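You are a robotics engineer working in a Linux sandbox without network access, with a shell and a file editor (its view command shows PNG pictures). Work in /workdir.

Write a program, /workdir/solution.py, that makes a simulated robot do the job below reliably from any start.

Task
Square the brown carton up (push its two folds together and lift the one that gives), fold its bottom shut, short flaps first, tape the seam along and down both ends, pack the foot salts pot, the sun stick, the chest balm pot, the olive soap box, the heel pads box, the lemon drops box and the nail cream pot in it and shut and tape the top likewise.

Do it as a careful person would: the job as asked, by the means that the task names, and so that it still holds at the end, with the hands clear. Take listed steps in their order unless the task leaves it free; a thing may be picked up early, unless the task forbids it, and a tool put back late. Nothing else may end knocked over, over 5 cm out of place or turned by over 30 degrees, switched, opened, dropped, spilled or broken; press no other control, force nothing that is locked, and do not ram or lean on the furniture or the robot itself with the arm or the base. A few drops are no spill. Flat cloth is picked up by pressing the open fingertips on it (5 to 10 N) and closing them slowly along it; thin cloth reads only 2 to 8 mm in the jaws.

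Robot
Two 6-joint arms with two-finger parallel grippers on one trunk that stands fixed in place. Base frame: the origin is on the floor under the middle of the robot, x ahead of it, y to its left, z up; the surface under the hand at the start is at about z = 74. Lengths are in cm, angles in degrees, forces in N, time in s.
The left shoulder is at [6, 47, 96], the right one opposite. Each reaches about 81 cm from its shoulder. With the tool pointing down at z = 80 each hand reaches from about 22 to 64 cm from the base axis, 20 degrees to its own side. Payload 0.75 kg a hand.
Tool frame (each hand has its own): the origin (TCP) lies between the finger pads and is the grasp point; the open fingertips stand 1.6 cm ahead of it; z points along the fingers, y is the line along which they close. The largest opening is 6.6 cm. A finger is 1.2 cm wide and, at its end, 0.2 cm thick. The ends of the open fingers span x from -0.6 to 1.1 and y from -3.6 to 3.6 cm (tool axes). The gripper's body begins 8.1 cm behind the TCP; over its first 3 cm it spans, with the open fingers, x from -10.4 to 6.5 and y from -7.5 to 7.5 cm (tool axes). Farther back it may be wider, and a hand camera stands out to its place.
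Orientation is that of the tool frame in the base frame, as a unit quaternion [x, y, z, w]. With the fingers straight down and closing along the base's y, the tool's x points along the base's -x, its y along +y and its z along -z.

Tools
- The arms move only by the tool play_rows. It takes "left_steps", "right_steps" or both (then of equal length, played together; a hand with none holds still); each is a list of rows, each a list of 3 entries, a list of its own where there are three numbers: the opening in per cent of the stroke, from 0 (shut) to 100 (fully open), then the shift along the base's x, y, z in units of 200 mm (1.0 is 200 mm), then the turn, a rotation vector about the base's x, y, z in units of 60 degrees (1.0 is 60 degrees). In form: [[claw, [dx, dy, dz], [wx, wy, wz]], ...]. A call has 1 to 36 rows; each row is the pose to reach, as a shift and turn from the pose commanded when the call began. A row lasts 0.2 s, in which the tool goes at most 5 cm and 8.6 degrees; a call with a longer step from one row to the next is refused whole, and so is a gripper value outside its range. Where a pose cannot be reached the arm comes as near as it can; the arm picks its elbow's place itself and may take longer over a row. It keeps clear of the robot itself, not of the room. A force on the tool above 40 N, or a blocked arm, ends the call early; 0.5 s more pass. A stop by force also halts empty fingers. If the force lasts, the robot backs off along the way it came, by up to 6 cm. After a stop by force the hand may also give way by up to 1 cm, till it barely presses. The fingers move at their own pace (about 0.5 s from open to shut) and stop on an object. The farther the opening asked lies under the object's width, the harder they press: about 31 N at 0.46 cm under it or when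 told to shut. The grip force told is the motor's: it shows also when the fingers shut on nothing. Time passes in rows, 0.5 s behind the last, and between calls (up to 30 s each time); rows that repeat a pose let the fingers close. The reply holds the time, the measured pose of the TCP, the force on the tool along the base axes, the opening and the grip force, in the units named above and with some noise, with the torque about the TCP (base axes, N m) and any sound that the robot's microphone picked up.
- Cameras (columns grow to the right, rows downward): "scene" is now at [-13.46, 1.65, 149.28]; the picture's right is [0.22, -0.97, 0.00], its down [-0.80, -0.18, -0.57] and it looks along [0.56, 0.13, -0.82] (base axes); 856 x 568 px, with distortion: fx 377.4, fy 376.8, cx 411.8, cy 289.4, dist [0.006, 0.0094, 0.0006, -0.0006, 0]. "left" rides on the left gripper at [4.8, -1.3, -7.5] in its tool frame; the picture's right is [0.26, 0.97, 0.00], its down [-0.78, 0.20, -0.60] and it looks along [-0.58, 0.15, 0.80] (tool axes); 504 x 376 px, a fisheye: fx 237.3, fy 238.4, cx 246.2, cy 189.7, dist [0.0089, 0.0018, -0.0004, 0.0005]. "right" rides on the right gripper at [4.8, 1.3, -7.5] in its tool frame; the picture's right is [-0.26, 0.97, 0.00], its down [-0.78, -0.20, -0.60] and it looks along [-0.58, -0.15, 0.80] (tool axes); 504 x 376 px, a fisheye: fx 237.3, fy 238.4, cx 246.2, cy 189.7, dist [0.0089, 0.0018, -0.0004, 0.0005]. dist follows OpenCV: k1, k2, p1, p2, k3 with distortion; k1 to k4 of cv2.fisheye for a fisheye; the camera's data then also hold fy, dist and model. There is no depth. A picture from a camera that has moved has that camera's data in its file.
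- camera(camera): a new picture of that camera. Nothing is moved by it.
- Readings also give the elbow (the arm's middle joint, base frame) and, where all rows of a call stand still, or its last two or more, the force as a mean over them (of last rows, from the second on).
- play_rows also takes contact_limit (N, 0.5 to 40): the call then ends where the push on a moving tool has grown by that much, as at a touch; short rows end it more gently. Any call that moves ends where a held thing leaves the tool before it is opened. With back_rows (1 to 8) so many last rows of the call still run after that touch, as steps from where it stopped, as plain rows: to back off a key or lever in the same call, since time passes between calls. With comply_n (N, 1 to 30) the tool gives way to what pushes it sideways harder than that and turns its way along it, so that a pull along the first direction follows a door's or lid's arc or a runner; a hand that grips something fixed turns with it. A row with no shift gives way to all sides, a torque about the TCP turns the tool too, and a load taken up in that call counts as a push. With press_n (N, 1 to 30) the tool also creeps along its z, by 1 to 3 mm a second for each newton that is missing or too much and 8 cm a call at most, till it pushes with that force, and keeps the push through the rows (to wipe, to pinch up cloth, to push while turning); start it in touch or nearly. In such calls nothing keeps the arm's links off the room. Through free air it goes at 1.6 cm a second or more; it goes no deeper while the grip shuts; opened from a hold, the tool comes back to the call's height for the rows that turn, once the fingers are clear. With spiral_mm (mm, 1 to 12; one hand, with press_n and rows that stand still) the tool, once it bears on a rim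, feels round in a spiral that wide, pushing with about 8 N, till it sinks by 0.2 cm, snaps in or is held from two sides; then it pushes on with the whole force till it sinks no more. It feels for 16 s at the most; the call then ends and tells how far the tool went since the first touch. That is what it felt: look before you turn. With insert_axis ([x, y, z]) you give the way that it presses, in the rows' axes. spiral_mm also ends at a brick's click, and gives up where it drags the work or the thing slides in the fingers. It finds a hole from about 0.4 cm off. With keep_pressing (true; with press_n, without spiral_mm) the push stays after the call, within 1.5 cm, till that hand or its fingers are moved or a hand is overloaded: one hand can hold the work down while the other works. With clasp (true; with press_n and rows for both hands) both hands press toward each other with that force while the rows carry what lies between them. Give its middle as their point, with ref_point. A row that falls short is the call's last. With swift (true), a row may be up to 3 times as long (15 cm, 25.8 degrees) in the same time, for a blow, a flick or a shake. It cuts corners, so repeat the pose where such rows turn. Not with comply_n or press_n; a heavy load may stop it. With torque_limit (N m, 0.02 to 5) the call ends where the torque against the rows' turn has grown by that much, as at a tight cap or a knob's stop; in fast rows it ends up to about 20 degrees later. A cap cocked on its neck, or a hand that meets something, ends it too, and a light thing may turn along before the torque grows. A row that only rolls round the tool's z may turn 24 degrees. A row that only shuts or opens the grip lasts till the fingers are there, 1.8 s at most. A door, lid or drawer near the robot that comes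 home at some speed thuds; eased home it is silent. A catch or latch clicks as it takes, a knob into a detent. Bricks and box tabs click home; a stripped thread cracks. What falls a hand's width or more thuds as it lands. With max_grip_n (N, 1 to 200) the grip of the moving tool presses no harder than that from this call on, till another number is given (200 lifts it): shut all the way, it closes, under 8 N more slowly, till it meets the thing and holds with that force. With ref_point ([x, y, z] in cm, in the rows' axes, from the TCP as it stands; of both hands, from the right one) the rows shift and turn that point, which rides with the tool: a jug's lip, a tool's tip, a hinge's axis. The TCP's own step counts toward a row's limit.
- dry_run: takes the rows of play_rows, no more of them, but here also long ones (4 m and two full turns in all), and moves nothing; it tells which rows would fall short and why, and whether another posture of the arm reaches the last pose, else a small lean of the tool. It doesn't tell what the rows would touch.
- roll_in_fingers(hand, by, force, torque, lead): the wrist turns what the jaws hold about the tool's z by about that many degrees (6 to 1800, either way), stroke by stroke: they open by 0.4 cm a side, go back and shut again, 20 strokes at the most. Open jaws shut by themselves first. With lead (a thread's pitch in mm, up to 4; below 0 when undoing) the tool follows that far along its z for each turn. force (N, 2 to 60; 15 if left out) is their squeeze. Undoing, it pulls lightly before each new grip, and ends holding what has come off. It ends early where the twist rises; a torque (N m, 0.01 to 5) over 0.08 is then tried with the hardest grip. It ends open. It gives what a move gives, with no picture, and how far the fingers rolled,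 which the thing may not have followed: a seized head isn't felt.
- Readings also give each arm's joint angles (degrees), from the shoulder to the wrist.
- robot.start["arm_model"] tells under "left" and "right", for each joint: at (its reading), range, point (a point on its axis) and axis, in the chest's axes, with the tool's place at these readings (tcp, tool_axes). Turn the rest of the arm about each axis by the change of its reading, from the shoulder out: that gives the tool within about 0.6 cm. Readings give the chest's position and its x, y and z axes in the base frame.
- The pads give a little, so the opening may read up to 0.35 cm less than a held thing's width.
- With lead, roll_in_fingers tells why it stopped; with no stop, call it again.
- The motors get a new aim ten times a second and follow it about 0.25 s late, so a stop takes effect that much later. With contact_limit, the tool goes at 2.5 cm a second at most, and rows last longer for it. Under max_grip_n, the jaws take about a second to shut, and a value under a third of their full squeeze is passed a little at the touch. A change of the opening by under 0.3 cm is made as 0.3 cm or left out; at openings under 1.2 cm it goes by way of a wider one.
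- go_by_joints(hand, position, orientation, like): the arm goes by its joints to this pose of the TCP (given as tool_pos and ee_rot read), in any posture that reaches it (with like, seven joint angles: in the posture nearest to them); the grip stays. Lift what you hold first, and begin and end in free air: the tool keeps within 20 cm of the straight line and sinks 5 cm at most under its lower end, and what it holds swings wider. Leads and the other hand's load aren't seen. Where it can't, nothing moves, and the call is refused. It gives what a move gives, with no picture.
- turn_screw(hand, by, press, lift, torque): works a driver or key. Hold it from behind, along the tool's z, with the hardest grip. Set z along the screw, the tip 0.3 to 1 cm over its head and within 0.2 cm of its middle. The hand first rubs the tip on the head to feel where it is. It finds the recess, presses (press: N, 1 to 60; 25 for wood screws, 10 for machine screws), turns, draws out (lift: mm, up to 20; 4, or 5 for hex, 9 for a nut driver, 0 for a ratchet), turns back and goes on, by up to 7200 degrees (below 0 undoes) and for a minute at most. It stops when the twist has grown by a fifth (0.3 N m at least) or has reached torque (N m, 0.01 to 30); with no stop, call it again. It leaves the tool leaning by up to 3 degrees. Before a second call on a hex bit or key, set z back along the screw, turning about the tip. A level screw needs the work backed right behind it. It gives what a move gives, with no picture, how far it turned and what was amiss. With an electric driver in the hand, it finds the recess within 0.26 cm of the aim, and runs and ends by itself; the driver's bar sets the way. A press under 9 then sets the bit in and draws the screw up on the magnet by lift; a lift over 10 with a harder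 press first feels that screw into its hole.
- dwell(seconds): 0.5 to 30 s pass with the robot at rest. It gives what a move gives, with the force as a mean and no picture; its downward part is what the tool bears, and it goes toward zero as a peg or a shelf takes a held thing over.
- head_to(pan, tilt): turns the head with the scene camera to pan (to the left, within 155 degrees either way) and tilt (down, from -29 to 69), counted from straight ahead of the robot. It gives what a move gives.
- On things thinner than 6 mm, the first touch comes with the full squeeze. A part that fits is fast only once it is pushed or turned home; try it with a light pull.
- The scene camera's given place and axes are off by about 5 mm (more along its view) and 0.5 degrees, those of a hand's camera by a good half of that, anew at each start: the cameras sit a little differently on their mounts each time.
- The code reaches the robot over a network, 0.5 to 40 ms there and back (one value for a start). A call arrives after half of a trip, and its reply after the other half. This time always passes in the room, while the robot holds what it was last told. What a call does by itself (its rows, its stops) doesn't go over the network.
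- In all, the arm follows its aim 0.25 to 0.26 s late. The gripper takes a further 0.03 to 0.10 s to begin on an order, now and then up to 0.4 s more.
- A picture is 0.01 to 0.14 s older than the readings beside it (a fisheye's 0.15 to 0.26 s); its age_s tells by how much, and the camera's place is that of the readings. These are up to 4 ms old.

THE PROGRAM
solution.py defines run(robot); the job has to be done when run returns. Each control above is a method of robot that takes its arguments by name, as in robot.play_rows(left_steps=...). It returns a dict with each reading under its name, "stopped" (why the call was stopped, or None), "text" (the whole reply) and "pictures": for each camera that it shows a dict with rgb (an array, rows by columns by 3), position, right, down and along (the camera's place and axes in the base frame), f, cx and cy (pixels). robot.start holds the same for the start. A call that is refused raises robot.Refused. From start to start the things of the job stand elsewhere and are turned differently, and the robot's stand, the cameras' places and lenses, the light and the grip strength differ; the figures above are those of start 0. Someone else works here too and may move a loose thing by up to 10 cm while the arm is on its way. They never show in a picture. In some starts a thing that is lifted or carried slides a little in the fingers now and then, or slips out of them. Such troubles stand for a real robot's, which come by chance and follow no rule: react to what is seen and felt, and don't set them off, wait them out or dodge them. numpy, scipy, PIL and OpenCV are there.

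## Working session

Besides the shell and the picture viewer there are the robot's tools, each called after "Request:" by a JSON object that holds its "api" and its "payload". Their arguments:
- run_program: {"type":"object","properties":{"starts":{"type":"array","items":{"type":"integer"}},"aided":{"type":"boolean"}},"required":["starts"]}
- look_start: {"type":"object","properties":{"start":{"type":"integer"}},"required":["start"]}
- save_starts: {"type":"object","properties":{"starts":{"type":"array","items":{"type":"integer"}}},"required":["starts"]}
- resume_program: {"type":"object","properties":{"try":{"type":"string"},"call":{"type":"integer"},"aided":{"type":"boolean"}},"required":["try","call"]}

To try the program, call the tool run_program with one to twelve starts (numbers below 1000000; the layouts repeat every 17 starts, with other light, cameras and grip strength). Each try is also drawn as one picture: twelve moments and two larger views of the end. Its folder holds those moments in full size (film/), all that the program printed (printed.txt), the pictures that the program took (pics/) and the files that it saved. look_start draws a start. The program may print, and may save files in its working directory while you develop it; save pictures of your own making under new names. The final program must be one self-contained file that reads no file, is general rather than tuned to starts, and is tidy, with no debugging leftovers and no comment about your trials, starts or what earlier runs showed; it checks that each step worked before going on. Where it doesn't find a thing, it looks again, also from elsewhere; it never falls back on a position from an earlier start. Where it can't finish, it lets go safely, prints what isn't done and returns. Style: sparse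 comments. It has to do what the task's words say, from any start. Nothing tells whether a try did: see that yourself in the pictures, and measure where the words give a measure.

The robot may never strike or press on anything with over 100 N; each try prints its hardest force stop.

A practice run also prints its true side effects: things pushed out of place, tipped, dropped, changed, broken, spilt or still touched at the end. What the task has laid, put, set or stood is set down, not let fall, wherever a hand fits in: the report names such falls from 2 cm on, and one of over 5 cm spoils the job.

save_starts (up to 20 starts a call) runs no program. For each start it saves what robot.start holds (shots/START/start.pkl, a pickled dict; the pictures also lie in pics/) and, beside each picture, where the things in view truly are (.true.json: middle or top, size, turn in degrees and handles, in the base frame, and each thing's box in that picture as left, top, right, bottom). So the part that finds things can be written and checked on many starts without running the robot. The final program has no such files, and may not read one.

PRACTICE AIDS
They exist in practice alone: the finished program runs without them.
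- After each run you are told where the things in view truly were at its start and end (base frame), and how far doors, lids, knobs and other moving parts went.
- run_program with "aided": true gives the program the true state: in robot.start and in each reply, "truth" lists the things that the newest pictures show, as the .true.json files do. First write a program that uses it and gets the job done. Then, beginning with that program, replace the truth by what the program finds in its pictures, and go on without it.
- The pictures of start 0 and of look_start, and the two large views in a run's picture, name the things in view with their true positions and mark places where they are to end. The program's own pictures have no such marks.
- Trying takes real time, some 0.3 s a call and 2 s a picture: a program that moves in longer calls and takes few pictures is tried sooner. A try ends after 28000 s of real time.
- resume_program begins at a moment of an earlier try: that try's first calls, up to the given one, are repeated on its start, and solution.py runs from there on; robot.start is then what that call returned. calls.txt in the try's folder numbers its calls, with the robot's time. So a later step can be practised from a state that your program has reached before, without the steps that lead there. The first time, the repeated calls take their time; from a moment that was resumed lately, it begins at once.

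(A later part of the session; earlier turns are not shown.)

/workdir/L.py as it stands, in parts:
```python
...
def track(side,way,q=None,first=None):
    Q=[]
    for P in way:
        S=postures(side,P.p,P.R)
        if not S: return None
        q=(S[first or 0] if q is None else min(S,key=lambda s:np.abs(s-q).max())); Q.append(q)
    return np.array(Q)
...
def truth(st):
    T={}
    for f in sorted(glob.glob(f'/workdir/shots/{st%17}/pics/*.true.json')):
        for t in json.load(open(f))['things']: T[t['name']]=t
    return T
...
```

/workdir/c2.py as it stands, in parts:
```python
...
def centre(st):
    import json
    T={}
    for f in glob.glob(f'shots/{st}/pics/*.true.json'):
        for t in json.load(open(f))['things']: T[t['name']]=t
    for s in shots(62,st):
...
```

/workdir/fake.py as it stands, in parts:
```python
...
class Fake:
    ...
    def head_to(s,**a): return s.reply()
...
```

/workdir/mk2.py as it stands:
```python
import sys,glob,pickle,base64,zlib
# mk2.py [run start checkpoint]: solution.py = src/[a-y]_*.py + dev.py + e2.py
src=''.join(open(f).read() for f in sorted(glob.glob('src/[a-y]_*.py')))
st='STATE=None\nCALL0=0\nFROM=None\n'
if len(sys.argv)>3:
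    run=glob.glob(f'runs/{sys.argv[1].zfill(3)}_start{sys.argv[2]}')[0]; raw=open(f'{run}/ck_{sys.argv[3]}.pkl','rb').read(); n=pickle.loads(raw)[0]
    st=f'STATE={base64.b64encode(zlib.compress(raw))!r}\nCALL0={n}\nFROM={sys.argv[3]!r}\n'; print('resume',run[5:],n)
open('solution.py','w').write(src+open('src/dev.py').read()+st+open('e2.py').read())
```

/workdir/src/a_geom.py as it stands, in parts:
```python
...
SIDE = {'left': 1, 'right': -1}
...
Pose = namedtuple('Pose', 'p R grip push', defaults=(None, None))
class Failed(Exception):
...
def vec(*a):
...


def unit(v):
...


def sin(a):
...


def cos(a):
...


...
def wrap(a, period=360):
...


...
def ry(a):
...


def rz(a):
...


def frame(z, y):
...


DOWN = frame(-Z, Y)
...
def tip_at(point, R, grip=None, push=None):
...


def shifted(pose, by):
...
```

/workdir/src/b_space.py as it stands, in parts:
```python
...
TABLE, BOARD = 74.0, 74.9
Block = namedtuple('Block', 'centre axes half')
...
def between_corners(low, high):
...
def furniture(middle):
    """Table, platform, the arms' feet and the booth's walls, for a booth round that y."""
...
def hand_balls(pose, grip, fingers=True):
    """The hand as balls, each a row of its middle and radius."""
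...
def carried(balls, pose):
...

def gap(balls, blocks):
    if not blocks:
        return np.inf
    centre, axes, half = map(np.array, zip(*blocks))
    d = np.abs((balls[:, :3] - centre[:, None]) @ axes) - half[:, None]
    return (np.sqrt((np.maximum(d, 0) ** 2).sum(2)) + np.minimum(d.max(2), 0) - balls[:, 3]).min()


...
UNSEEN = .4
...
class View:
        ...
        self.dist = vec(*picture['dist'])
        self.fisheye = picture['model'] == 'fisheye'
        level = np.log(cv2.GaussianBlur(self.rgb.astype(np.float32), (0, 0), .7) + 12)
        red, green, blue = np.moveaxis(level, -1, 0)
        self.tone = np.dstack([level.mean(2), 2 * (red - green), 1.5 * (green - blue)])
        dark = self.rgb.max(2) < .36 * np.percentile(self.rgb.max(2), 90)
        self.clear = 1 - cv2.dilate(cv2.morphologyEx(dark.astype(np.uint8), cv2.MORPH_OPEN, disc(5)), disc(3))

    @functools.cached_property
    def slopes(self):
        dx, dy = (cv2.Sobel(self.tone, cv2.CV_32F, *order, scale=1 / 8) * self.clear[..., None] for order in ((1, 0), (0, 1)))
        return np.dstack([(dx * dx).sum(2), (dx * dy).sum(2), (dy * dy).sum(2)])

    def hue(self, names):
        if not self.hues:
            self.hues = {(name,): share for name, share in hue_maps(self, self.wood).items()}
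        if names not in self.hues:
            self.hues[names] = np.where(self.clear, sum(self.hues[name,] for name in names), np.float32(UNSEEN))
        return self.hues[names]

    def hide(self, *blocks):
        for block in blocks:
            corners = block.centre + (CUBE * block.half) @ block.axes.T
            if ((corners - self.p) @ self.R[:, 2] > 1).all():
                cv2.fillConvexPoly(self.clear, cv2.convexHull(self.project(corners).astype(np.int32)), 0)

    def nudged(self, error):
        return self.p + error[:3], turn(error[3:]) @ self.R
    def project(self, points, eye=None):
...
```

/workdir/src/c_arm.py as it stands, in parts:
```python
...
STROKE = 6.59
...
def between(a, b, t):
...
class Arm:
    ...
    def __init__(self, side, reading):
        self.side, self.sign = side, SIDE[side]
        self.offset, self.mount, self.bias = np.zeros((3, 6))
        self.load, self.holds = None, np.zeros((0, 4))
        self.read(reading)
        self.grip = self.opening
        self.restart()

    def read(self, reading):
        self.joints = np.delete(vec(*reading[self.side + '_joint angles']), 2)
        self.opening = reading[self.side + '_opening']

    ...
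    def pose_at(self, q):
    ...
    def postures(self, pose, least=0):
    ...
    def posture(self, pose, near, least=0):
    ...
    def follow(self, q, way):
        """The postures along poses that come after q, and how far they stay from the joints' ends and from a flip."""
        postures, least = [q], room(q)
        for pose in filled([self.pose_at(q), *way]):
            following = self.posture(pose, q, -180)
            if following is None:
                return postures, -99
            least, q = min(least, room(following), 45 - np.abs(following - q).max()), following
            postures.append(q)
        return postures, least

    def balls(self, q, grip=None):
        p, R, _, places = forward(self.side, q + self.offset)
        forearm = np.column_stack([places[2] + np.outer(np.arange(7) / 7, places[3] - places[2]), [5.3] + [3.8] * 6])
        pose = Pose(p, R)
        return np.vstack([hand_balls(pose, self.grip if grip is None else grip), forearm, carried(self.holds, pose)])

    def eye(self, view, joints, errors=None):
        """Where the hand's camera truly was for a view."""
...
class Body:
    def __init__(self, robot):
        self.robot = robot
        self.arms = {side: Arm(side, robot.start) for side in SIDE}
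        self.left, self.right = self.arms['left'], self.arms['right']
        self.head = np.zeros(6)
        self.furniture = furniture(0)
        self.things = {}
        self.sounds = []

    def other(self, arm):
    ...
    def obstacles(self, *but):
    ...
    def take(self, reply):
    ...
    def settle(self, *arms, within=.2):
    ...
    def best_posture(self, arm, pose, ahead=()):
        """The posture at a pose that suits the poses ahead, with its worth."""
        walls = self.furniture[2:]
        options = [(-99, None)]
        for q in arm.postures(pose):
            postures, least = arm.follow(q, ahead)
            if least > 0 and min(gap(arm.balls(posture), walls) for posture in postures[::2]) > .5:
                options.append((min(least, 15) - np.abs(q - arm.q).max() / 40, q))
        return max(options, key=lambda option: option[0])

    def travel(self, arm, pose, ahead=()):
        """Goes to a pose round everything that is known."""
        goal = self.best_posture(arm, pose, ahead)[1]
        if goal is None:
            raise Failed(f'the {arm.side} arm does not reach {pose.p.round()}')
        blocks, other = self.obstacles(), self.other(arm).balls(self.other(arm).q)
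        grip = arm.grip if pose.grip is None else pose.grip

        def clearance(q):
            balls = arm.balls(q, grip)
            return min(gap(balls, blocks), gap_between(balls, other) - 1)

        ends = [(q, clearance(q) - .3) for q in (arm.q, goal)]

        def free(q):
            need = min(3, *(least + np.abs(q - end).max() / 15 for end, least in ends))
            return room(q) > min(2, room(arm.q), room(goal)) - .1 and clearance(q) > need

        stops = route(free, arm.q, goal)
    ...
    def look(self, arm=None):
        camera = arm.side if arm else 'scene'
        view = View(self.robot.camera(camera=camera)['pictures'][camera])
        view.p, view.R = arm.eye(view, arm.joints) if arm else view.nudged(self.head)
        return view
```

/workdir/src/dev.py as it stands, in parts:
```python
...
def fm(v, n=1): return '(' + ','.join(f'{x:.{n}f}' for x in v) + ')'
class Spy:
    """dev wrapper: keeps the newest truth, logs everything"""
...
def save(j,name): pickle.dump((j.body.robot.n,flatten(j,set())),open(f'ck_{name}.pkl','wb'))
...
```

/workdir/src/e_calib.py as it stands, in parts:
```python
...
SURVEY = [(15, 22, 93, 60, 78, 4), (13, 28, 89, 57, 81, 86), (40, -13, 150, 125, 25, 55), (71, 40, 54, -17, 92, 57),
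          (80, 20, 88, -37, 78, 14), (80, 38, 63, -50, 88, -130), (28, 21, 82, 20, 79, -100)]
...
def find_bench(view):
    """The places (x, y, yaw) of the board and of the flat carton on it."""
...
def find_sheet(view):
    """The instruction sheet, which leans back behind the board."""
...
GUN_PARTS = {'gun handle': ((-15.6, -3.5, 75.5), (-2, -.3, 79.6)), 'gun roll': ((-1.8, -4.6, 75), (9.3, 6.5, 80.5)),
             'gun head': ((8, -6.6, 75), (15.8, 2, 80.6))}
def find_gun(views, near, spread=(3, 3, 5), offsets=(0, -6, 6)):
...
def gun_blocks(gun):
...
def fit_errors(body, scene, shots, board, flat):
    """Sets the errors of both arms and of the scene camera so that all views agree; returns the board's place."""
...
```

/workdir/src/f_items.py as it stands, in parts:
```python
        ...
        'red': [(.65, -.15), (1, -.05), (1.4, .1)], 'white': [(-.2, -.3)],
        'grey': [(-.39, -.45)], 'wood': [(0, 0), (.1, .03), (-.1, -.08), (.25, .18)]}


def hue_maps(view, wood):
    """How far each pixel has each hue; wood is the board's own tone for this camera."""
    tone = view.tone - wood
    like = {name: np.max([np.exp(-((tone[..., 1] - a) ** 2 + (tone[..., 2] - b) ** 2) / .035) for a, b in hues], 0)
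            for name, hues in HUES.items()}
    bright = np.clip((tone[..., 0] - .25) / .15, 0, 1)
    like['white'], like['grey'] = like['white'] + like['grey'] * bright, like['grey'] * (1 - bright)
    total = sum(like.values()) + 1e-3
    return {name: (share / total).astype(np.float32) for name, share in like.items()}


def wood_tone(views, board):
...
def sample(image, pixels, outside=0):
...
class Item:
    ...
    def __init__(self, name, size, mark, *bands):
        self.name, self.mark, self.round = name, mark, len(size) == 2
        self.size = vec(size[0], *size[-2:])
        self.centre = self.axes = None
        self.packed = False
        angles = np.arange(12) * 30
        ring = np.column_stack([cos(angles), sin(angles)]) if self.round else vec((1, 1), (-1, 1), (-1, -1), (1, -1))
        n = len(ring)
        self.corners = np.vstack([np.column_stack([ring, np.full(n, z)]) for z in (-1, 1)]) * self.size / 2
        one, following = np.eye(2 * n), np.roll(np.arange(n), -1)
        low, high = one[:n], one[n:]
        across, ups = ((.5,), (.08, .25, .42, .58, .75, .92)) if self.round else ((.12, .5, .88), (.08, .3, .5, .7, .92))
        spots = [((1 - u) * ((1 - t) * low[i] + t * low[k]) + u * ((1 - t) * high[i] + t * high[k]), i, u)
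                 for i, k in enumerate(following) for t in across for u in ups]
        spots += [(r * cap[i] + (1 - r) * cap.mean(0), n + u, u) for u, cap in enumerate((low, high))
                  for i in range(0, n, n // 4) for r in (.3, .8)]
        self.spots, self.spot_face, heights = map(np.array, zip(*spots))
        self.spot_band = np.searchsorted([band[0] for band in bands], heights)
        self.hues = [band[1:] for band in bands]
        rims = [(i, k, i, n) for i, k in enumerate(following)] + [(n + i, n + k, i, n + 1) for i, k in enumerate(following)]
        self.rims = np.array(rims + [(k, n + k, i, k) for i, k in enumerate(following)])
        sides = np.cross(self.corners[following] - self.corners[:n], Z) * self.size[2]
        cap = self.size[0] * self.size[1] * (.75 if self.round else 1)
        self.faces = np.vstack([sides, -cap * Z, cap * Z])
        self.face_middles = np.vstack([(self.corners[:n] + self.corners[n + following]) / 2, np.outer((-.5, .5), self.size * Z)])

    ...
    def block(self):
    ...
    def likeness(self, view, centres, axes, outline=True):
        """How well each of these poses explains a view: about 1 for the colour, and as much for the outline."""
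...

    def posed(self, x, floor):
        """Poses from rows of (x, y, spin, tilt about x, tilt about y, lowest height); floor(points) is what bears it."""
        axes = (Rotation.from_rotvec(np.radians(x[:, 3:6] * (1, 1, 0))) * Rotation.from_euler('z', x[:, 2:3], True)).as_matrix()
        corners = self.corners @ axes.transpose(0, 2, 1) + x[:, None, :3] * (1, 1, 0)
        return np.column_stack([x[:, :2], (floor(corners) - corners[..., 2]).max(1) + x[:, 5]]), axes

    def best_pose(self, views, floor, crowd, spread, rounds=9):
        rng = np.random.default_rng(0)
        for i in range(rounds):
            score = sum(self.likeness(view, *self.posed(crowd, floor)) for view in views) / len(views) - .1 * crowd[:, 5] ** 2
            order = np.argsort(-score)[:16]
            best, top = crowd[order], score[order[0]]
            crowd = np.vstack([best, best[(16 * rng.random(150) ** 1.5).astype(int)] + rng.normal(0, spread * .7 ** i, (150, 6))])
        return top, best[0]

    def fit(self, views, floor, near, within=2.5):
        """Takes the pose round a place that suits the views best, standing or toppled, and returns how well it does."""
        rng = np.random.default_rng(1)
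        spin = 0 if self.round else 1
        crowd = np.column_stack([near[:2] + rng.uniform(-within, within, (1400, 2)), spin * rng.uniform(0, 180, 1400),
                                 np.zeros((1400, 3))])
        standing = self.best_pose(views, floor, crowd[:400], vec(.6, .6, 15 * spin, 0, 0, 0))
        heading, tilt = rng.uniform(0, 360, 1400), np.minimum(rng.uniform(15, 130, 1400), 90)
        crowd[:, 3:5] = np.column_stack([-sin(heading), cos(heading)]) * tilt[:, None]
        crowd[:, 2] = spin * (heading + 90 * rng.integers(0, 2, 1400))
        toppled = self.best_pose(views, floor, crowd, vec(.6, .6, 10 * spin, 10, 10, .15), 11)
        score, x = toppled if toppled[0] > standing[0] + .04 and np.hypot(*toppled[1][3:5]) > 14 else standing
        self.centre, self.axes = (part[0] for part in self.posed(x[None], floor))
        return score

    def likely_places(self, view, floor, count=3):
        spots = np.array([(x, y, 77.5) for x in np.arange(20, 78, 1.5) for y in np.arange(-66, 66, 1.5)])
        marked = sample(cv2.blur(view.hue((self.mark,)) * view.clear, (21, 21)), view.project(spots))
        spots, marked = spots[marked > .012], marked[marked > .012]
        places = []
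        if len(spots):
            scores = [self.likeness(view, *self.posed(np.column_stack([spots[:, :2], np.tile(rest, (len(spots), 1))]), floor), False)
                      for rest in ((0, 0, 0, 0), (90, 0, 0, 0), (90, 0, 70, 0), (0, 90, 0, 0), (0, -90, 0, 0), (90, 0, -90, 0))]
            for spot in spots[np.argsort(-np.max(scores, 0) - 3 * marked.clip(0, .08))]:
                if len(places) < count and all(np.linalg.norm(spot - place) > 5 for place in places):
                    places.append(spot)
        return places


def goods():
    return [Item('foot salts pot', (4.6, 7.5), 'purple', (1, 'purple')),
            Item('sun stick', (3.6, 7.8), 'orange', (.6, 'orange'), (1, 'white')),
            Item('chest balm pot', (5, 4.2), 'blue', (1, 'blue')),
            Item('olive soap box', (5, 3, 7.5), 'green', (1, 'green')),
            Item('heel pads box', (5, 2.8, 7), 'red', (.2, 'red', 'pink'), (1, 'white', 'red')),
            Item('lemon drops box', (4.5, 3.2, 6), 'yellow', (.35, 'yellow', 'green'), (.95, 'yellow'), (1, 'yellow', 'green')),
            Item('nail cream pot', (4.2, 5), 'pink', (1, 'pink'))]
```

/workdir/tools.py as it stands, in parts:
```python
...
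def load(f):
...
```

```bash
cd /workdir && python - <<'E'
s=open('src/f_items.py').read()
a=s.index('    def posed'); b=s.index('    def likely_places')
s=s[:a]+'''    def posed(self, x, floor):
        """Poses from rows of (x, y, spin, tilt about x, tilt about y, lift), and how far either end is off the floor."""
        axes = (Rotation.from_rotvec(np.radians(x[:, 3:6] * (1, 1, 0))) * Rotation.from_euler('z', x[:, 2:3], True)).as_matrix()
        corners = self.corners @ axes.transpose(0, 2, 1) + x[:, None, :3] * (1, 1, 0)
        ends = (floor(corners) - corners[..., 2]).reshape(len(x), 2, -1).max(2)
        return np.column_stack([x[:, :2], ends.max(1) + x[:, 5]]), axes, np.ptp(ends, axis=1)

    def best_pose(self, views, floor, crowd, spread, rounds):
        rng = np.random.default_rng(0)
        for i in range(rounds):
            centres, axes, unborne = self.posed(crowd, floor)
            score = sum(self.likeness(view, centres, axes) for view in views) / len(views) - .2 * crowd[:, 5] ** 2
            if spread[3]:
                score -= .05 * unborne.clip(0, 3) + .05
            order = np.argsort(-score)[:16]
            best, top = crowd[order], score[order[0]]
            crowd = np.vstack([best, best[(16 * rng.random(150) ** 1.5).astype(int)] + rng.normal(0, spread * .75 ** i, (150, 6))])
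        return top, best[0]

    def fit(self, views, floor, near, within=2.5):
        """Takes the pose round a place that suits the views best, standing or toppled, and returns how well it does."""
        rng = np.random.default_rng(1)
        spin = 0 if self.round else 1
        crowd = np.column_stack([near[:2] + rng.uniform(-within, within, (1400, 2)), spin * rng.uniform(0, 180, 1400),
                                 np.zeros((1400, 3))])
        crowd[::2, 3] = 180
        standing = self.best_pose(views, floor, crowd[:600], vec(.6, .6, 15 * spin, 0, 0, 0), 9)
        heading, tilt = rng.uniform(0, 360, 1400), np.minimum(rng.uniform(15, 130, 1400), 90)
        crowd[:, 3:5] = np.column_stack([-sin(heading), cos(heading)]) * tilt[:, None]
        crowd[:, 2] = spin * (heading + 90 * rng.integers(0, 2, 1400))
        toppled = self.best_pose(views, floor, crowd, vec(.6, .6, 10 * spin, 10, 10, .15), 13)
        score, x = toppled if toppled[0] > standing[0] and np.hypot(*toppled[1][3:5]) > 12 else standing
        self.centre, self.axes = (part[0] for part in self.posed(x[None], floor)[:2])
        return score

    def likely_places(self, view, floor, count=3):
        spots = np.array([(x, y, 77.5) for x in np.arange(20, 78, 1.5) for y in np.arange(-66, 66, 1.5)])
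        marked = sample(cv2.blur(view.shares[self.mark] * view.clear, (21, 21)), view.project(spots))
        spots, marked = spots[marked > .005], marked[marked > .005]
        places = []
        if len(spots):
            rests = ((0, 0, 0, 0), (90, 0, 0, 0), (90, 0, 70, 0), (0, 90, 0, 0), (0, -90, 0, 0), (90, 0, -90, 0))
            poses = [self.posed(np.column_stack([spots[:, :2], np.tile(rest, (len(spots), 1))]), floor) for rest in rests]
            scores = np.max([self.likeness(view, *pose[:2], outline=False) for pose in poses], 0) + 6 * marked.clip(0, .08)
            for spot in spots[np.argsort(-scores)]:
                if len(places) < count and all(np.linalg.norm(spot - place) > 5 for place in places):
                    places.append(spot)
        return places

    def balls(self):
        """The item as balls, in its own frame."""
        width, thickness, height = self.size
        return np.array([(x, 0, z, thickness / 2) for x in {(thickness - width) / 2, (width - thickness) / 2}
                         for z in np.linspace(thickness - height, height - thickness, 3).clip(-9, 9) / 2])

    def holds(self):
        """Ways to hold it, by their pitch from its top; each has its worth, and the tool's poses in the item's frame."""
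        reach = self.size[2] / 2
        for pitch, depth, past in itertools.product(range(-180, 180, 15), {1.2, 2, min(3, reach)}, (1, .3)):
            if past < 1 and not 25 < abs(pitch) < 155:
                continue
            for end in (1, -1) if 70 < abs(pitch) < 110 else (np.sign(cos(pitch)),):
                turns = [rz(spin) @ ry(pitch) @ DOWN for spin in range(0, 360, 15 if self.round else 90)]
                yield pitch, min(depth, 2.2) / 2 + past - abs(wrap(pitch, 180)) / 90, [
                    tip_at(end * (reach - depth) * Z + past * R[:, 2], R, min(STROKE, self.width(R) + 3)) for R in turns]

    def width(self, R):
        return self.size[0] if self.round else np.abs(R[:, 1]) @ self.size


'''+s[s.index('def goods'):]
s=s.replace('''def hue_maps(view, wood):''','''GAUDY = {'blue', 'purple', 'pink', 'green', 'yellow'}


def hue_maps(view, wood):''').replace("(.25, .18)]}\n\n\nGAUDY","(.25, .18)]}\nGAUDY")
open('src/f_items.py','w').write(s)
s=open('src/b_space.py').read()
a=s.index('    def hue(self'); b=s.index('    def hide')
s=s[:a]+'''    @functools.cached_property
    def shares(self):
        return hue_maps(self, self.wood)

    def hue(self, names):
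        """How far each pixel has one of these hues; where something else is in front, that is left open."""
        if names not in self.hues:
            share = sum(self.shares[name] for name in names) + UNSEEN * sum(self.shares[name] for name in GAUDY - set(names))
            self.hues[names] = np.where(self.clear, share, np.float32(UNSEEN))
        return self.hues[names]

'''+s[b:]
open('src/b_space.py','w').write(s)
s=open('src/c_arm.py').read()
s=s.replace('''        view = View(self.robot.camera(camera=camera)['pictures'][camera])''','''        view = View(self.robot.camera(camera=camera)['pictures'][camera], self.wood.get(camera))''').replace("        self.things = {}\n","        self.things, self.wood = {}, {}\n")
open('src/c_arm.py','w').write(s)
E
cat > src/g_bench.py <<'E'


# ---------------------------------------------------------------- the bench and what stands on it

class Bench:
    """Knows where things are, and looks for them."""

    def __init__(self, robot):
        self.body = Body(robot)
        self.left, self.right = self.body.left, self.body.right
        self.items = goods()
        self.board = self.flat = self.gun = self.carton = None

    def park(self, *arms):
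        for arm in arms:
            self.body.travel(arm, Pose(vec(31, 41 * arm.sign, 108), DOWN, STROKE))

    def get_ready(self):
        body = self.body
        body.things = {'bench': between_corners((0, -70, 0), (110, 70, 86)), 'sheet': between_corners((64, -70, 0), (110, 70, 104))}
        body.take(body.robot.head_to(pan=0, tilt=50))
        self.park(self.left, self.right)
        scene = body.look()
        board, flat = find_bench(scene)
        body.furniture = furniture(board[1])
        shots = {side: [] for side in SIDE}
        for arm in (self.left, self.right):
            for q in SURVEY:
                body.travel(arm, arm.pose_at(vec(*q)))
                shots[arm.side].append((body.look(arm), arm.joints))
            self.park(arm)
        self.board, self.flat = fit_errors(body, scene, shots, board, flat)
        for arm in (self.left, self.right):
            for view, joints in shots[arm.side]:
                view.p, view.R = arm.eye(view, joints)
            body.wood[arm.side] = wood_tone([view for view, _ in shots[arm.side]], self.board)
        scene.p, scene.R = scene.nudged(body.head)
        body.wood['scene'] = wood_tone([scene], self.board)
        body.furniture.insert(0, Block(vec(*self.board[:2], TABLE), rz(self.board[2]), vec(17, 47, BOARD - TABLE)))
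        body.things = {'sheet': find_sheet(scene), 'carton': Block(vec(*self.flat[:2], BOARD), rz(self.flat[2]), vec(12.8, 18.6, 1.4))}
        self.note_gun(find_gun([scene], self.board + (2, -39, 0)))

    def note_gun(self, gun):
        if gun is None:
            raise Failed('the tape gun is not to be seen')
        self.gun = gun
        self.body.things.update(gun_blocks(gun))

    def floor(self, points):
        """The height of what bears a thing under each point."""
        sheet = self.body.things['sheet']
        on_board = (np.abs((points[..., :2] - self.board[:2]) @ rz(self.board[2])[:2, :2]) < (17, 47)).all(-1)
        depth, across, _ = np.moveaxis((points - sheet.centre) @ sheet.axes, -1, 0)
        slope = np.where(np.abs(across) < sheet.half[1], points[..., 2] - (depth + sheet.half[0]) / sheet.axes[2, 0], 0)
        return np.maximum(np.where(on_board, BOARD, TABLE), slope)

    def look(self, arm=None):
        view = self.body.look(arm)
        view.hide(*(block for name, block in self.body.things.items() if name in GUN_PARTS))
        return view

    def peek(self, arm, point, views=(), distance=15):
        """A hand's view of a point, from another side than these views."""
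        blocks, options = self.body.obstacles(), []
        for heading, tilt, far in itertools.product(range(-150, 151, 30), (10, 30, 50, 70), (0, 8)):
            R = rz(heading) @ ry(-tilt) @ DOWN
            pose = Pose(point - (distance + far) * R[:, 2], R, STROKE)
            alike = sum(max(0, unit(point - view.p) @ unit(point - pose.p - R @ (4.8, 0, -7.5)) - .6) for view in views)
            options += [(400 * alike + 5 * far + tilt / 3 + np.abs(q - arm.q).max() / 3, q) for q in arm.postures(pose, 8)]
        for _, q in sorted(options, key=lambda option: option[0]):
            if gap(arm.balls(q), blocks) > 3:
                self.body.travel(arm, arm.pose_at(q)._replace(grip=STROKE))
                return self.look(arm)
        raise Failed(f'the {arm.side} hand gets no view of {point.round()}')

    def arm_for(self, point):
        return self.left if point[1] > 0 else self.right

    def note(self, item):
        self.body.things[item.name] = item.block()

    def places_of(self, item, view):
        """Where a view may show an item, the likeliest first."""
        found = [(item.fit([view], self.floor, place), item.centre, item.axes) for place in item.likely_places(view, self.floor)]
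        found.sort(key=lambda entry: -entry[0])
        return [entry for i, entry in enumerate(found)
                if entry[0] > .5 and all(np.linalg.norm(entry[1] - earlier[1]) > 3 for earlier in found[:i])]

    def take_stock(self, items):
        scene = self.look()
        for item in items:
            self.body.things.pop(item.name, None)
            for _, item.centre, item.axes in self.places_of(item, scene)[:1]:
                self.note(item)
        return scene

    def outlooks(self):
        """Views of the whole bench: the head's, then the hands'."""
        self.park(self.left, self.right)
        yield self.look()
        for arm in (self.left, self.right):
            for x, y in ((58, 14), (55, 34), (36, 36), (30, 10)):
                yield self.peek(arm, vec(x, self.board[1] + y * arm.sign, 77), distance=22)
            self.park(arm)

    def inspect(self, item, view):
        """Takes a close look where a view has shown an item; says whether it is there."""
        place, views = item.centre, [view]
        arm = self.arm_for(place)
        self.note(item)
        self.park(self.body.other(arm))
        for _ in range(2):
            views.append(self.peek(arm, place, views))
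            score = item.fit(views, self.floor, place)
            if item.tilt < 1 and score > 1:
                break
        self.note(item)
        item.views = views
        return score > .7 and item.likeness(views[-1], item.centre[None], item.axes[None])[0] > .5

    def find(self, item):
        for view in self.outlooks():
            for _, item.centre, item.axes in self.places_of(item, view):
                if self.inspect(item, view):
                    return
        self.body.things.pop(item.name, None)
        raise Failed(f'the {item.name} is not to be found')
E
python - <<'E'
import json,glob
for st in range(17):
    T={}
    for f in sorted(glob.glob(f'/workdir/shots/{st}/pics/*.true.json')):
        for t in json.load(open(f))['things']: T[t['name']]=t
    b=T['packing board']['centre']; s=f'{st} b({b[0]},{b[1]})'
    for n,t in T.items():
        if n.split()[-1] in('pot','box','stick') and (t['centre'][0]>58 or t['tilt']>3): s+=f" {n[:4]}{t['centre']} y{t['yaw']:.0f} t{t['tilt']}"
    print(s)
E
```

```text
0 b(42.1,-3.7) sun [66.0, -32.1, 75.7] y-95 t89
1 b(37.5,-1.5) ches[62.3, 28.5, 76.1] y-100 t0 heel[65.8, -28.4, 77.5] y111 t0
2 b(37.5,-6.5) foot[58.5, 2.2, 77.9] y83 t55 heel[57.8, -24.8, 77.2] y-108 t52
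3 b(40.8,-6.1) foot[63.8, 16.5, 77.7] y-75 t0 heel[58.2, -21.8, 78.4] y118 t0
4 b(42.5,-1.5) foot[58.7, -1.2, 78.6] y-24 t0 sun [62.8, -23.2, 77.9] y92 t0 ches[60.6, 33.2, 76.8] y-178 t19
5 b(41.5,3.0)
6 b(41.6,-0.3) sun [65.7, -12.4, 75.7] y92 t89
7 b(40.7,-6.9) sun [70.4, -29.2, 77.9] y131 t0
8 b(41.2,-1.3) foot[64.7, 23.3, 77.7] y23 t0 heel[66.7, -36.7, 77.5] y65 t0
9 b(42.5,-5.3) foot[65.2, 18.2, 76.2] y-88 t89 sun [66.9, -30.4, 75.8] y-87 t89 ches[59.3, 0.0, 77.0] y-126 t0
10 b(41.3,1.1) foot[70.1, 21.8, 77.7] y72 t0 heel[61.7, -5.1, 76.3] y-89 t75
11 b(36.2,-3.0) foot[65.3, 24.2, 77.7] y-146 t0 heel[59.6, -22.9, 75.4] y88 t90
12 b(36.7,-3.4)
13 b(37.1,-2.4) sun [57.5, -7.2, 76.8] y-108 t71 heel[68.1, -26.4, 77.5] y-40 t0
14 b(42.5,-6.5) foot[66.0, 24.2, 76.3] y-97 t89 sun [62.6, -26.8, 77.9] y-169 t0
15 b(41.9,1.3) foot[58.1, 13.4, 78.6] y45 t0
16 b(42.5,-6.5) foot[64.9, 20.9, 76.2] y83 t89 sun [65.3, -14.8, 75.7] y-92 t89 ches[59.3, -4.7, 77.0] y-84 t0
```

```bash
cd /workdir && cat > src/h_goods.py <<'E'


# ---------------------------------------------------------------- moving the goods

Move = namedtuple('Move', 'worth arm hold put rise')
GENTLE, FIRM = {'max_grip_n': 12}, {'max_grip_n': 200}


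def held_at(item, hold):
    return hold._replace(p=item.centre + item.axes @ hold.p, R=item.axes @ hold.R)


def pick_way(pick):
    z = pick.R[:, 2]
    return [shifted(pick, -8 * z), pick, shifted(pick, 5 * unit(2 * Z - z))]


class Porter(Bench):
    def leeway(self, arm, way, blocks, least=.2):
        """The room that the arm has along a way, in cm; its joints' room counts too."""
        for q in sorted(arm.postures(way[1], 3), key=room, reverse=True):
            if gap(padded(arm.balls(q, way[1].grip)), blocks) < least:
                break
            (before, a), (after, b) = arm.follow(q, way[:1]), arm.follow(q, way[2:])
            if min(a, b) > 3:
                return min(a / 6, b / 6, gap(padded(np.vstack([arm.balls(p, way[1].grip) for p in before + after])), blocks))
        return -1

    def picks(self, item, arm, wanted=lambda pitch: True):
        """The best way to take an item at each pitch and depth, with its worth."""
        blocks, found = self.body.obstacles(item.name), []
        for pitch, worth, holds in item.holds():
            options = []
            for hold in holds if wanted(pitch) else ():
                pick = held_at(item, hold)
                if pick.R[2, 2] < -.05 and abs(pick.R[2, 1]) < .6:
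                    leeway = self.leeway(arm, pick_way(pick), blocks)
                    if leeway > .2:
                        options.append((worth + min(leeway, 1.5) + min(hold.grip - item.width(hold.R), 2.5) / 2 - 2 * abs(pick.R[2, 1])
                                        - np.abs(arm.posture(pick, arm.q) - arm.q).max() / 600, pitch, hold))
            found += sorted(options, key=lambda option: -option[0])[:1]
        return sorted(found, key=lambda option: -option[0])

    def put_at(self, item, hold, R, place, floor):
        """The tool's pose that sets an item down there, with the tool turned so."""
        axes = R @ hold.R.T
        centre = vec(*place, floor + np.abs(axes[2]) @ item.size / 2)
        return Pose(centre - axes @ -hold.p, R, min(STROKE, item.width(hold.R) + 1.8))

    def is_stored(self, item):
        x, y, _ = item.centre
        return item.tilt < 1 and abs(y - self.board[1]) > 39 and math.hypot(x - 6, abs(y) - 47) < 52

    def store_places(self, item, arm):
        """Free places out of the carton's way, the nearest first."""
        others = [block for name, block in self.body.things.items() if name != item.name]
        places = [rz(self.board[2])[:2, :2] @ (x, y * arm.sign) + self.board[:2]
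                  for x, y in [(x, 42) for x in range(-12, 13, 3)] + [(x, 51.5) for x in range(-15, 16, 3)]]
        places = [p for p in places if 26 < p[0] < 55 and gap(vec((*p, 78, 2.9)), others) > 2.4]
        return sorted(places, key=lambda p: abs(p[1] - self.board[1]) - p[0] / 3)

    def plan_storing(self, item):
        """Stands the item on either end if it can; else lays it down where it is easy to take anew."""
        moves = []
        for arm in (self.left, self.right):
            blocks, places = self.body.obstacles(item.name), self.store_places(item, arm)
            if moves and item.centre[1] * arm.sign < 8 or item.centre[1] * arm.sign < -12:
                continue
            for worth, pitch, hold in self.picks(item, arm):
                for quarter, cost in ((0, 0), (180, .3), (90, 4), (-90, 4)):
                    lean = wrap(pitch - quarter)
                    if abs(lean) > 75 or any(move.worth > worth - cost for move in moves):
                        continue
                    for place, heading in itertools.product(places, (0, 180, 90, -90, 45, -45, 135, -135)):
                        put = self.put_at(item, hold, rz(heading) @ ry(lean) @ DOWN, place, self.floor(vec(*place, 0)))
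                        if self.leeway(arm, [shifted(put, 7 * Z), put], blocks, .5) > .5:
                            moves.append(Move(worth - cost, arm, hold, put, 7))
                            break
        return max(moves, key=lambda move: move.worth, default=None)

    def carrying(self, arm):
        return len(arm.holds) > 0 and arm.opening > arm.span - .7

    def take(self, item, move):
        body, arm, hold = self.body, move.arm, move.hold
        planned = held_at(item, hold)
        body.travel(arm, pick_way(planned)[0], pick_way(planned)[1:])
        body.settle(arm)
        view = self.look(arm)
        if not item.track(view, self.floor):
            raise Failed(f'the {item.name} is not where it was')
        above, pick, lifted = pick_way(held_at(item, hold))
        if not (body.move(arm, [between(above, pick, .4), pick], speed=1.5, hold=1, options=GENTLE) and
                body.move(arm, pick._replace(grip=0))):
            raise Failed(f'the hand met something at the {item.name}')
        if abs(arm.opening - item.width(hold.R)) > .8:
            raise Failed(f'the hand missed the {item.name}')
        del body.things[item.name]
        arm.span, arm.holds = arm.opening, carried(item.balls(), Pose(-hold.p @ hold.R, hold.R.T))
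        body.move(arm, lifted._replace(grip=0), speed=2)

    def set_down(self, item, move):
        body, arm, put = self.body, move.arm, move.put
        above, near, down = (shifted(put, up * Z)._replace(grip=0) for up in (move.rise, 1.2, -.1))
        for again in (True, True, False):
            try:
                if not self.carrying(arm):
                    raise Failed(f'the {item.name} slipped')
                body.travel(arm, above, [down])
                body.settle(arm)
                if not body.move(arm, near, speed=2):
                    raise Failed(f'the {item.name} was stopped on its way down')
                break
            except Failed:
                if not again or not self.carrying(arm):
                    raise
        body.move(arm, down, speed=.5, hold=1)
        body.move(arm, arm.aim._replace(grip=put.grip))
        arm.empty()
        item.axes = put.R @ move.hold.R.T
        item.centre, item.views = put.p - item.axes @ move.hold.p, []
        self.note(item)
        body.move(arm, [shifted(put, 2 * Z), shifted(put, move.rise * Z)], speed=2)

    def let_go(self, arm):
        """Backs off after a mishap. What is still held is lowered till it stands."""
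        body = self.body
        if self.carrying(arm):
            drop = min(gap(carried(arm.holds, arm.pose), body.furniture[:2]), 30)
            body.move(arm, shifted(arm.pose, -drop * Z), speed=.5, options={'contact_limit': 8})
        body.move(arm, arm.aim._replace(grip=STROKE, push=None))
        arm.empty()
        for back in pick_way(arm.aim)[::-2]:
            if arm.follow(arm.q, [back])[1] > 0 and body.move(arm, back, speed=2):
                break

    def store(self, item):
        for _ in range(5):
            move = None
            try:
                self.find(item)
                if self.is_stored(item):
                    return True
                move = self.plan_storing(item)
                if move is None:
                    return False
                self.park(self.body.other(move.arm))
                self.take(item, move)
                self.set_down(item, move)
                if self.is_stored(item):
                    return True
            except Failed as trouble:
                print(f'Once more: {trouble}.')
                if move:
                    self.let_go(move.arm)
        return False

    def clear_bench(self):
        """Stands all the goods out of the carton's way."""
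        for _ in range(4):
            self.park(self.left, self.right)
            self.take_stock(self.items)
            left = [item for item in self.items if item.name not in self.body.things or not self.near_store(item)]
            if not left:
                return
            for item in sorted(left, key=lambda item: 99 if item.centre is None else item.centre[0]):
                self.store(item)
        raise Failed('the goods could not be cleared out of the way')

    def near_store(self, item):
        return abs(item.centre[1] - self.board[1]) > 37
E
python - <<'E'
s=open('src/f_items.py').read()
s=s.replace('''    def likely_places(''','''    def track(self, view, floor):
        """Corrects the pose a little by a view from close by; says whether the item is still there."""
        rng = np.random.default_rng(0)
        spread = vec(.5, .5, .15, 0, 0, 0 if self.round else 5) if self.tilt < 1 else vec(.5, .5, .3, 3, 3, 3)
        views = self.views[-1:] * (self.tilt > 1) + [view]
        crowd = np.vstack([np.zeros(6), rng.normal(0, spread, (400, 6))])
        for i in range(8):
            centres, axes = self.centre + crowd[:, :3], Rotation.from_rotvec(np.radians(crowd[:, 3:])).as_matrix() @ self.axes
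            scores = [self.likeness(each, centres, axes) for each in views]
            order = np.argsort(((crowd / (spread + 1e-9)) ** 2).sum(1) * .01 - sum(scores))[:16]
            best = crowd[order]
            crowd = np.vstack([best, best[(16 * rng.random(150) ** 1.5).astype(int)] + rng.normal(0, spread * .6 * .7 ** i, (150, 6))])
        self.centre, self.axes = centres[order[0]], axes[order[0]]
        return scores[-1][order[0]] > .55 and np.linalg.norm(best[0, :3]) < 1.6

    def likely_places(''').replace("        self.packed = False\n","        self.views, self.packed = [], False\n")
open('src/f_items.py','w').write(s)
s=open('src/b_space.py').read()
s=s.replace('''def gap(balls''','''def padded(balls):
    """All but the fingers keep some more distance."""
    return balls + np.outer(balls[:, 3] > 1.45, (0, 0, 0, .7))


def gap(balls''',1)
open('src/b_space.py','w').write(s)
s=open('src/c_arm.py').read()
s=s.replace('''        self.load, self.holds = None, np.zeros((0, 4))
''','''        self.empty()
''').replace('''    def read(self, reading):''','''    def empty(self):
        self.load, self.span, self.holds = None, 0, np.zeros((0, 4))

    def read(self, reading):''').replace("hand_balls(pose, self.grip if grip is None else grip)","hand_balls(pose, max(self.span, self.grip if grip is None else grip))")
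s=s.replace('''            if following is None:
                return postures, -99''','''            if following is None or following[4] * q[4] < 0:
                return postures, -99''')
s=s.replace("walls = self.furniture[2:]","walls = self.furniture[-4:]")
s=s.replace('''        grip = arm.grip if pose.grip is None else pose.grip

''','''        grip = arm.grip if pose.grip is None else pose.grip
        if np.abs(goal - arm.q).max() < .5 and grip == arm.grip:
            return

''')
open('src/c_arm.py','w').write(s)
E
cat > src/j_job.py <<'E'


# ---------------------------------------------------------------- the job

class Job(Porter):
    pass
E
cat > c14.py <<'E'
from fake import *
import time,sys
def world(st):
    T=truth(st); j=Job(Fake()); b=j.body; tb=T['packing board']; j.board=vec(*tb['centre'][:2],wrap(tb['yaw']+90,180)); j.flat=j.board
    b.furniture=furniture(j.board[1]); b.furniture.insert(0, Block(vec(*j.board[:2], TABLE), rz(j.board[2]), vec(17, 47, BOARD - TABLE)))
    b.things={'carton': Block(vec(*j.flat[:2], BOARD), rz(j.flat[2]), vec(12.8, 18.6, 1.4))}
    v=View(pickle.load(open(f'shots/{st}/start.pkl','rb'))['pictures']['scene'])
    try: b.things['sheet']=find_sheet(v)
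    except Failed: b.things['sheet']=Block(vec(78,0,87.4),ry(29.4),vec(.2,21,15)); print('nosheet')
    j.note_gun(j.board+(2,-39,0))
    for it in j.items:
        t=T[it.name]; it.centre=vec(*t['centre']); it.axes=rz(t['yaw'])
        if t['tilt']>3: it.axes=rz(wrap(t['yaw']+90,180))@ry(t['tilt'])@rz(90)
        j.note(it)
    for a in (j.left,j.right): a.adrift=False; j.park(a)
    return j
def one(st):
    j=world(st); out=f'{st} sheet{fm(j.body.things["sheet"].centre,0)}'
    for rnd in range(2):
      for it in sorted(j.items,key=lambda i:i.centre[0]):
        if j.is_stored(it): continue
        t=time.time(); m=j.plan_storing(it)
        if m is None: out+=f'\n   {it.name[:4]} NONE'; continue
        pick=held_at(it,m.hold); t0=it.tilt; it.axes=m.put.R@m.hold.R.T; it.centre=m.put.p-it.axes@m.hold.p; j.note(it)
        if m.worth<3.2: out+=f'\n   {it.name[:4]} t{t0:.0f} {m.arm.side[0]} w{m.worth:.1f} z{fm(pick.R[:,2],2)} y{pick.R[2,1]:.2f} up{it.axes[2,2]:.0f} at{fm(it.centre-(0,j.board[1],0),0)} {time.time()-t:.1f}s'
    print(out,flush=True)
if __name__=='__main__':
  import multiprocessing as mp
  mp.Pool(2).map(one,[int(a) for a in sys.argv[1:]] or range(17),1)
E
time OMP_NUM_THREADS=1 python c14.py 0 2
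```

```text
0 sheet(73,1,87)
   sun  t89 r w2.8 z(0.72,-0.06,-0.69) y-0.00 up-1 at(36,-52,78) 0.3s
2 sheet(68,-11,87)
   heel t52 r w-1.2 z(0.37,-0.12,-0.92) y-0.00 up0 at(34,-52,75) 0.4s
   foot t55 l w-0.9 z(0.76,-0.09,-0.64) y-0.00 up-0 at(52,52,76) 0.7s
   heel t90 r w-1.8 z(-0.26,-0.00,-0.97) y0.00 up0 at(34,-52,75) 0.4s
   foot t90 l w3.1 z(0.71,-0.00,-0.71) y0.00 up-1 at(50,52,78) 0.6s
real	0m8.334s
user	0m13.494s
sys	0m0.151s
```

```bash
cd /workdir && python - <<'E'
s=open('src/h_goods.py').read()
a=s.index('    def store_places'); b=s.index('    def plan_storing')
s=s[:a]+'''    def free_places(self, item, arm, xs, ys, radius):
        others = [block for name, block in self.body.things.items() if name != item.name]
        places = [rz(self.board[2])[:2, :2] @ (x, y * arm.sign) + self.board[:2] for y in ys for x in xs]
        return [place for place in places if 26 < place[0] < 55 and gap(vec((*place, 77, radius)), others) > 0]

'''+s[b:]
s=s.replace('''            blocks, places = self.body.obstacles(item.name), self.store_places(item, arm)
            if moves and item.centre[1] * arm.sign < 8 or item.centre[1] * arm.sign < -12:
                continue
''','''            if item.centre[1] * arm.sign < -12:
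                continue
            blocks = self.body.obstacles(item.name)
            store = self.free_places(item, arm, range(12, -15, -3), (42, 51.5), 5.3)
            spare = self.free_places(item, arm, (6, 9, 3, 12, 0), (26, 29, 32, 23, 36, 40, 52), 5)
''').replace("for quarter, cost in ((0, 0), (180, .3), (90, 4), (-90, 4)):","for quarter, cost, places in ((0, 0, store), (180, .3, store), (90, 4, spare), (-90, 4, spare)):")
s=s.replace("Pose(centre - axes @ -hold.p,","Pose(centre + axes @ hold.p,")
open('src/h_goods.py','w').write(s)
E
time OMP_NUM_THREADS=1 python c14.py
```

```text
0 sheet(73,1,87)
   sun  t89 r w2.8 z(0.72,-0.06,-0.69) y-0.00 up-1 at(36,-52,78) 0.3s
1 sheet(71,-0,87)
3 sheet(75,-15,87)
2 sheet(68,-11,87)
   heel t52 r w-1.2 z(0.37,-0.12,-0.92) y-0.00 up0 at(44,-26,76) 0.3s
   foot t55 l w-0.9 z(0.76,-0.09,-0.64) y-0.00 up-0 at(44,26,77) 0.9s
   heel t90 r w1.8 z(0.71,-0.00,-0.71) y0.00 up-1 at(32,-52,78) 0.5s
4 sheet(73,4,87)
   sun  t0 r w0.2 z(0.71,0.02,-0.71) y0.00 up0 at(48,-26,77) 0.9s
   sun  t90 r w-0.8 z(0.71,-0.00,-0.71) y0.00 up0 at(48,-26,77) 0.5s
5 sheet(67,-2,87)
6 sheet(76,-2,87)
   sun  t89 r w2.5 z(0.51,0.02,-0.86) y0.00 up-1 at(36,-52,78) 0.1s
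7 sheet(64,-19,87)
   sun  NONE
   sun  NONE
8 sheet(74,-3,87)
   ches t0 r w3.1 z(0.66,0.26,-0.71) y0.00 up1 at(36,-52,76) 0.5s
   heel t0 r w-0.5 z(0.30,0.64,-0.71) y0.00 up0 at(48,-26,77) 0.3s
   heel t90 r w-0.2 z(0.26,0.00,-0.97) y0.00 up0 at(48,-26,77) 0.3s
9 sheet(77,-8,87)
   ches t0 r w3.1 z(0.55,0.44,-0.71) y0.00 up1 at(34,-52,76) 0.4s
   sun  t89 r w-0.8 z(0.72,0.04,-0.69) y-0.00 up0 at(49,-26,77) 0.3s
   sun  t90 r w-0.8 z(0.71,-0.00,-0.71) y0.00 up0 at(49,-26,77) 0.5s
10 sheet(74,-9,87)
   heel t75 r w-2.1 z(0.71,0.01,-0.71) y-0.00 up0 at(48,-26,76) 0.1s
   heel t90 r w2.2 z(0.71,0.00,-0.71) y-0.00 up-1 at(36,-52,78) 0.2s
11 sheet(70,-6,87)
   heel t90 r w-1.7 z(0.50,-0.02,-0.87) y-0.00 up0 at(43,-26,76) 0.3s
   heel t90 r w1.7 z(0.71,-0.00,-0.71) y-0.00 up-1 at(31,-52,78) 0.5s
12 sheet(67,10,87)
13 sheet(72,10,87)
   sun  t71 r w-0.7 z(0.60,0.07,-0.80) y0.24 up-0 at(43,-26,77) 0.6s
   sun  t90 r w2.9 z(0.71,-0.00,-0.71) y0.00 up-1 at(31,-52,78) 0.7s
14 sheet(75,5,87)
15 sheet(72,1,87)
16 sheet(76,-1,87)
   sun  t89 r w-0.9 z(0.51,-0.02,-0.86) y-0.00 up0 at(48,-26,77) 0.2s
   sun  t90 r w-0.8 z(0.71,-0.00,-0.71) y-0.00 up0 at(48,-26,77) 0.5s
real	0m51.201s
user	1m38.399s
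sys	0m0.243s
```

```bash
cd /workdir && python - <<'E'
s=open('src/h_goods.py').read()
s=s.replace("range(12, -15, -3), (42, 51.5), 5.3)","range(13, -17, -2), (42, 51.5), 5)")
s=s.replace('''                    if abs(lean) > 75 or''','''                    cost += .5 * (arm is self.right)
                    if abs(lean) > 75 or''')
s=s.replace("key=lambda item: 99 if item.centre is None else item.centre[0]","key=lambda item: 0 if item.centre is None else -item.centre[0]")
s=s.replace("if 26 < place[0] < 55","if 25 < place[0] < 54")
open('src/h_goods.py','w').write(s)
s=open('c14.py').read()
s=s.replace("key=lambda i:i.centre[0]","key=lambda i:-i.centre[0]").replace("m.worth<3.2","m.worth<2.7").replace("    j.note_gun(","    if st==7: b.things['sheet']=Block(vec(72.6,1.3,87.4),ry(29.4),vec(.2,21,15))\n    j.note_gun(")
s=s.replace('''    for rnd in range(2):
      for it in sorted(j.items,key=lambda i:-i.centre[0]):
''','''    for rnd in range(2):
      for it in [i for i in sorted(j.items,key=lambda i:-i.centre[0]) for _ in (0,1)]:
''')
open('c14.py','w').write(s)
E
time OMP_NUM_THREADS=1 python c14.py
```

```text
0 sheet(73,1,87)
   sun  t89 r w2.5 z(0.72,-0.06,-0.69) y-0.00 up-1 at(53,-52,78) 0.3s
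1 sheet(71,-0,87)
3 sheet(75,-15,87)
2 sheet(68,-11,87)
   foot t55 l w-0.9 z(0.76,-0.09,-0.64) y-0.00 up-0 at(44,26,77) 1.7s
   heel t52 r w1.5 z(0.13,-0.04,-0.99) y-0.00 up1 at(50,-52,78) 0.7s
4 sheet(73,4,87)
5 sheet(67,-2,87)
6 sheet(76,-2,87)
   sun  t89 r w2.1 z(0.51,0.02,-0.86) y-0.00 up-1 at(53,-51,78) 0.1s
7 sheet(73,1,87)
8 sheet(74,-3,87)
9 sheet(77,-8,87)
   sun  t89 r w2.3 z(0.51,0.03,-0.86) y-0.00 up-1 at(52,-51,78) 0.2s
10 sheet(74,-9,87)
   heel t75 r w-2.6 z(0.71,0.01,-0.71) y-0.00 up0 at(45,-26,76) 0.1s
   heel t90 r w0.8 z(0.26,0.00,-0.97) y-0.00 up-1 at(49,-51,78) 0.8s
11 sheet(70,-6,87)
   heel t90 r w0.8 z(0.26,-0.01,-0.97) y0.00 up-1 at(44,-51,78) 0.6s
12 sheet(67,10,87)
13 sheet(72,10,87)
   sun  t71 r w-1.2 z(0.60,0.07,-0.80) y0.24 up-0 at(43,-26,77) 1.0s
   sun  t90 r w2.6 z(-0.50,0.00,-0.87) y0.00 up1 at(42,-52,78) 0.8s
14 sheet(75,5,87)
15 sheet(72,1,87)
16 sheet(76,-1,87)
   sun  t89 r w2.2 z(0.51,-0.02,-0.86) y0.00 up-1 at(54,-52,78) 0.2s
real	0m48.728s
user	1m33.992s
sys	0m0.230s
```

```bash
cd /workdir && cat > e2.py <<'E'
def terr(j,it):
    t=j.body.robot.T.get(it.name)
    return f"{it.name[:4]} {fm(it.centre)} t{it.tilt:.0f}"+(f" err{fm(it.centre-t['centre'])} t{t['tilt']}" if t else '')
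def spy(cls,name,after):
    f=getattr(cls,name)
    def g(s,*a,**k):
        s.body.robot.tag=name+' '+getattr(a[0],'name','')[:4] if a else name
        r=f(s,*a,**k); print(s.body.robot.n,f"{s.body.robot.last['time_s']:.0f}s",name,after(s,r,*a),*s.body.sounds); s.body.sounds=[]; return r
    setattr(cls,name,g)
spy(Job,'inspect',lambda s,r,it,v:f'{r} {terr(s,it)}')
spy(Job,'take',lambda s,r,it,m:f'{it.name[:4]} {m.arm.side} w{m.worth:.1f} z{fm(m.arm.aim.R[:,2])} o{m.arm.opening}')
spy(Job,'set_down',lambda s,r,it,m:terr(s,it)[:32])
def run(robot):
    robot=Spy(robot); j=Job(robot); b=j.body; j.get_ready(); save(j,'ready')
    j.clear_bench(); save(j,'clear'); print(*[terr(j,it) for it in j.items],sep='\n')
E
python mk2.py
```

```text
(no output)
```

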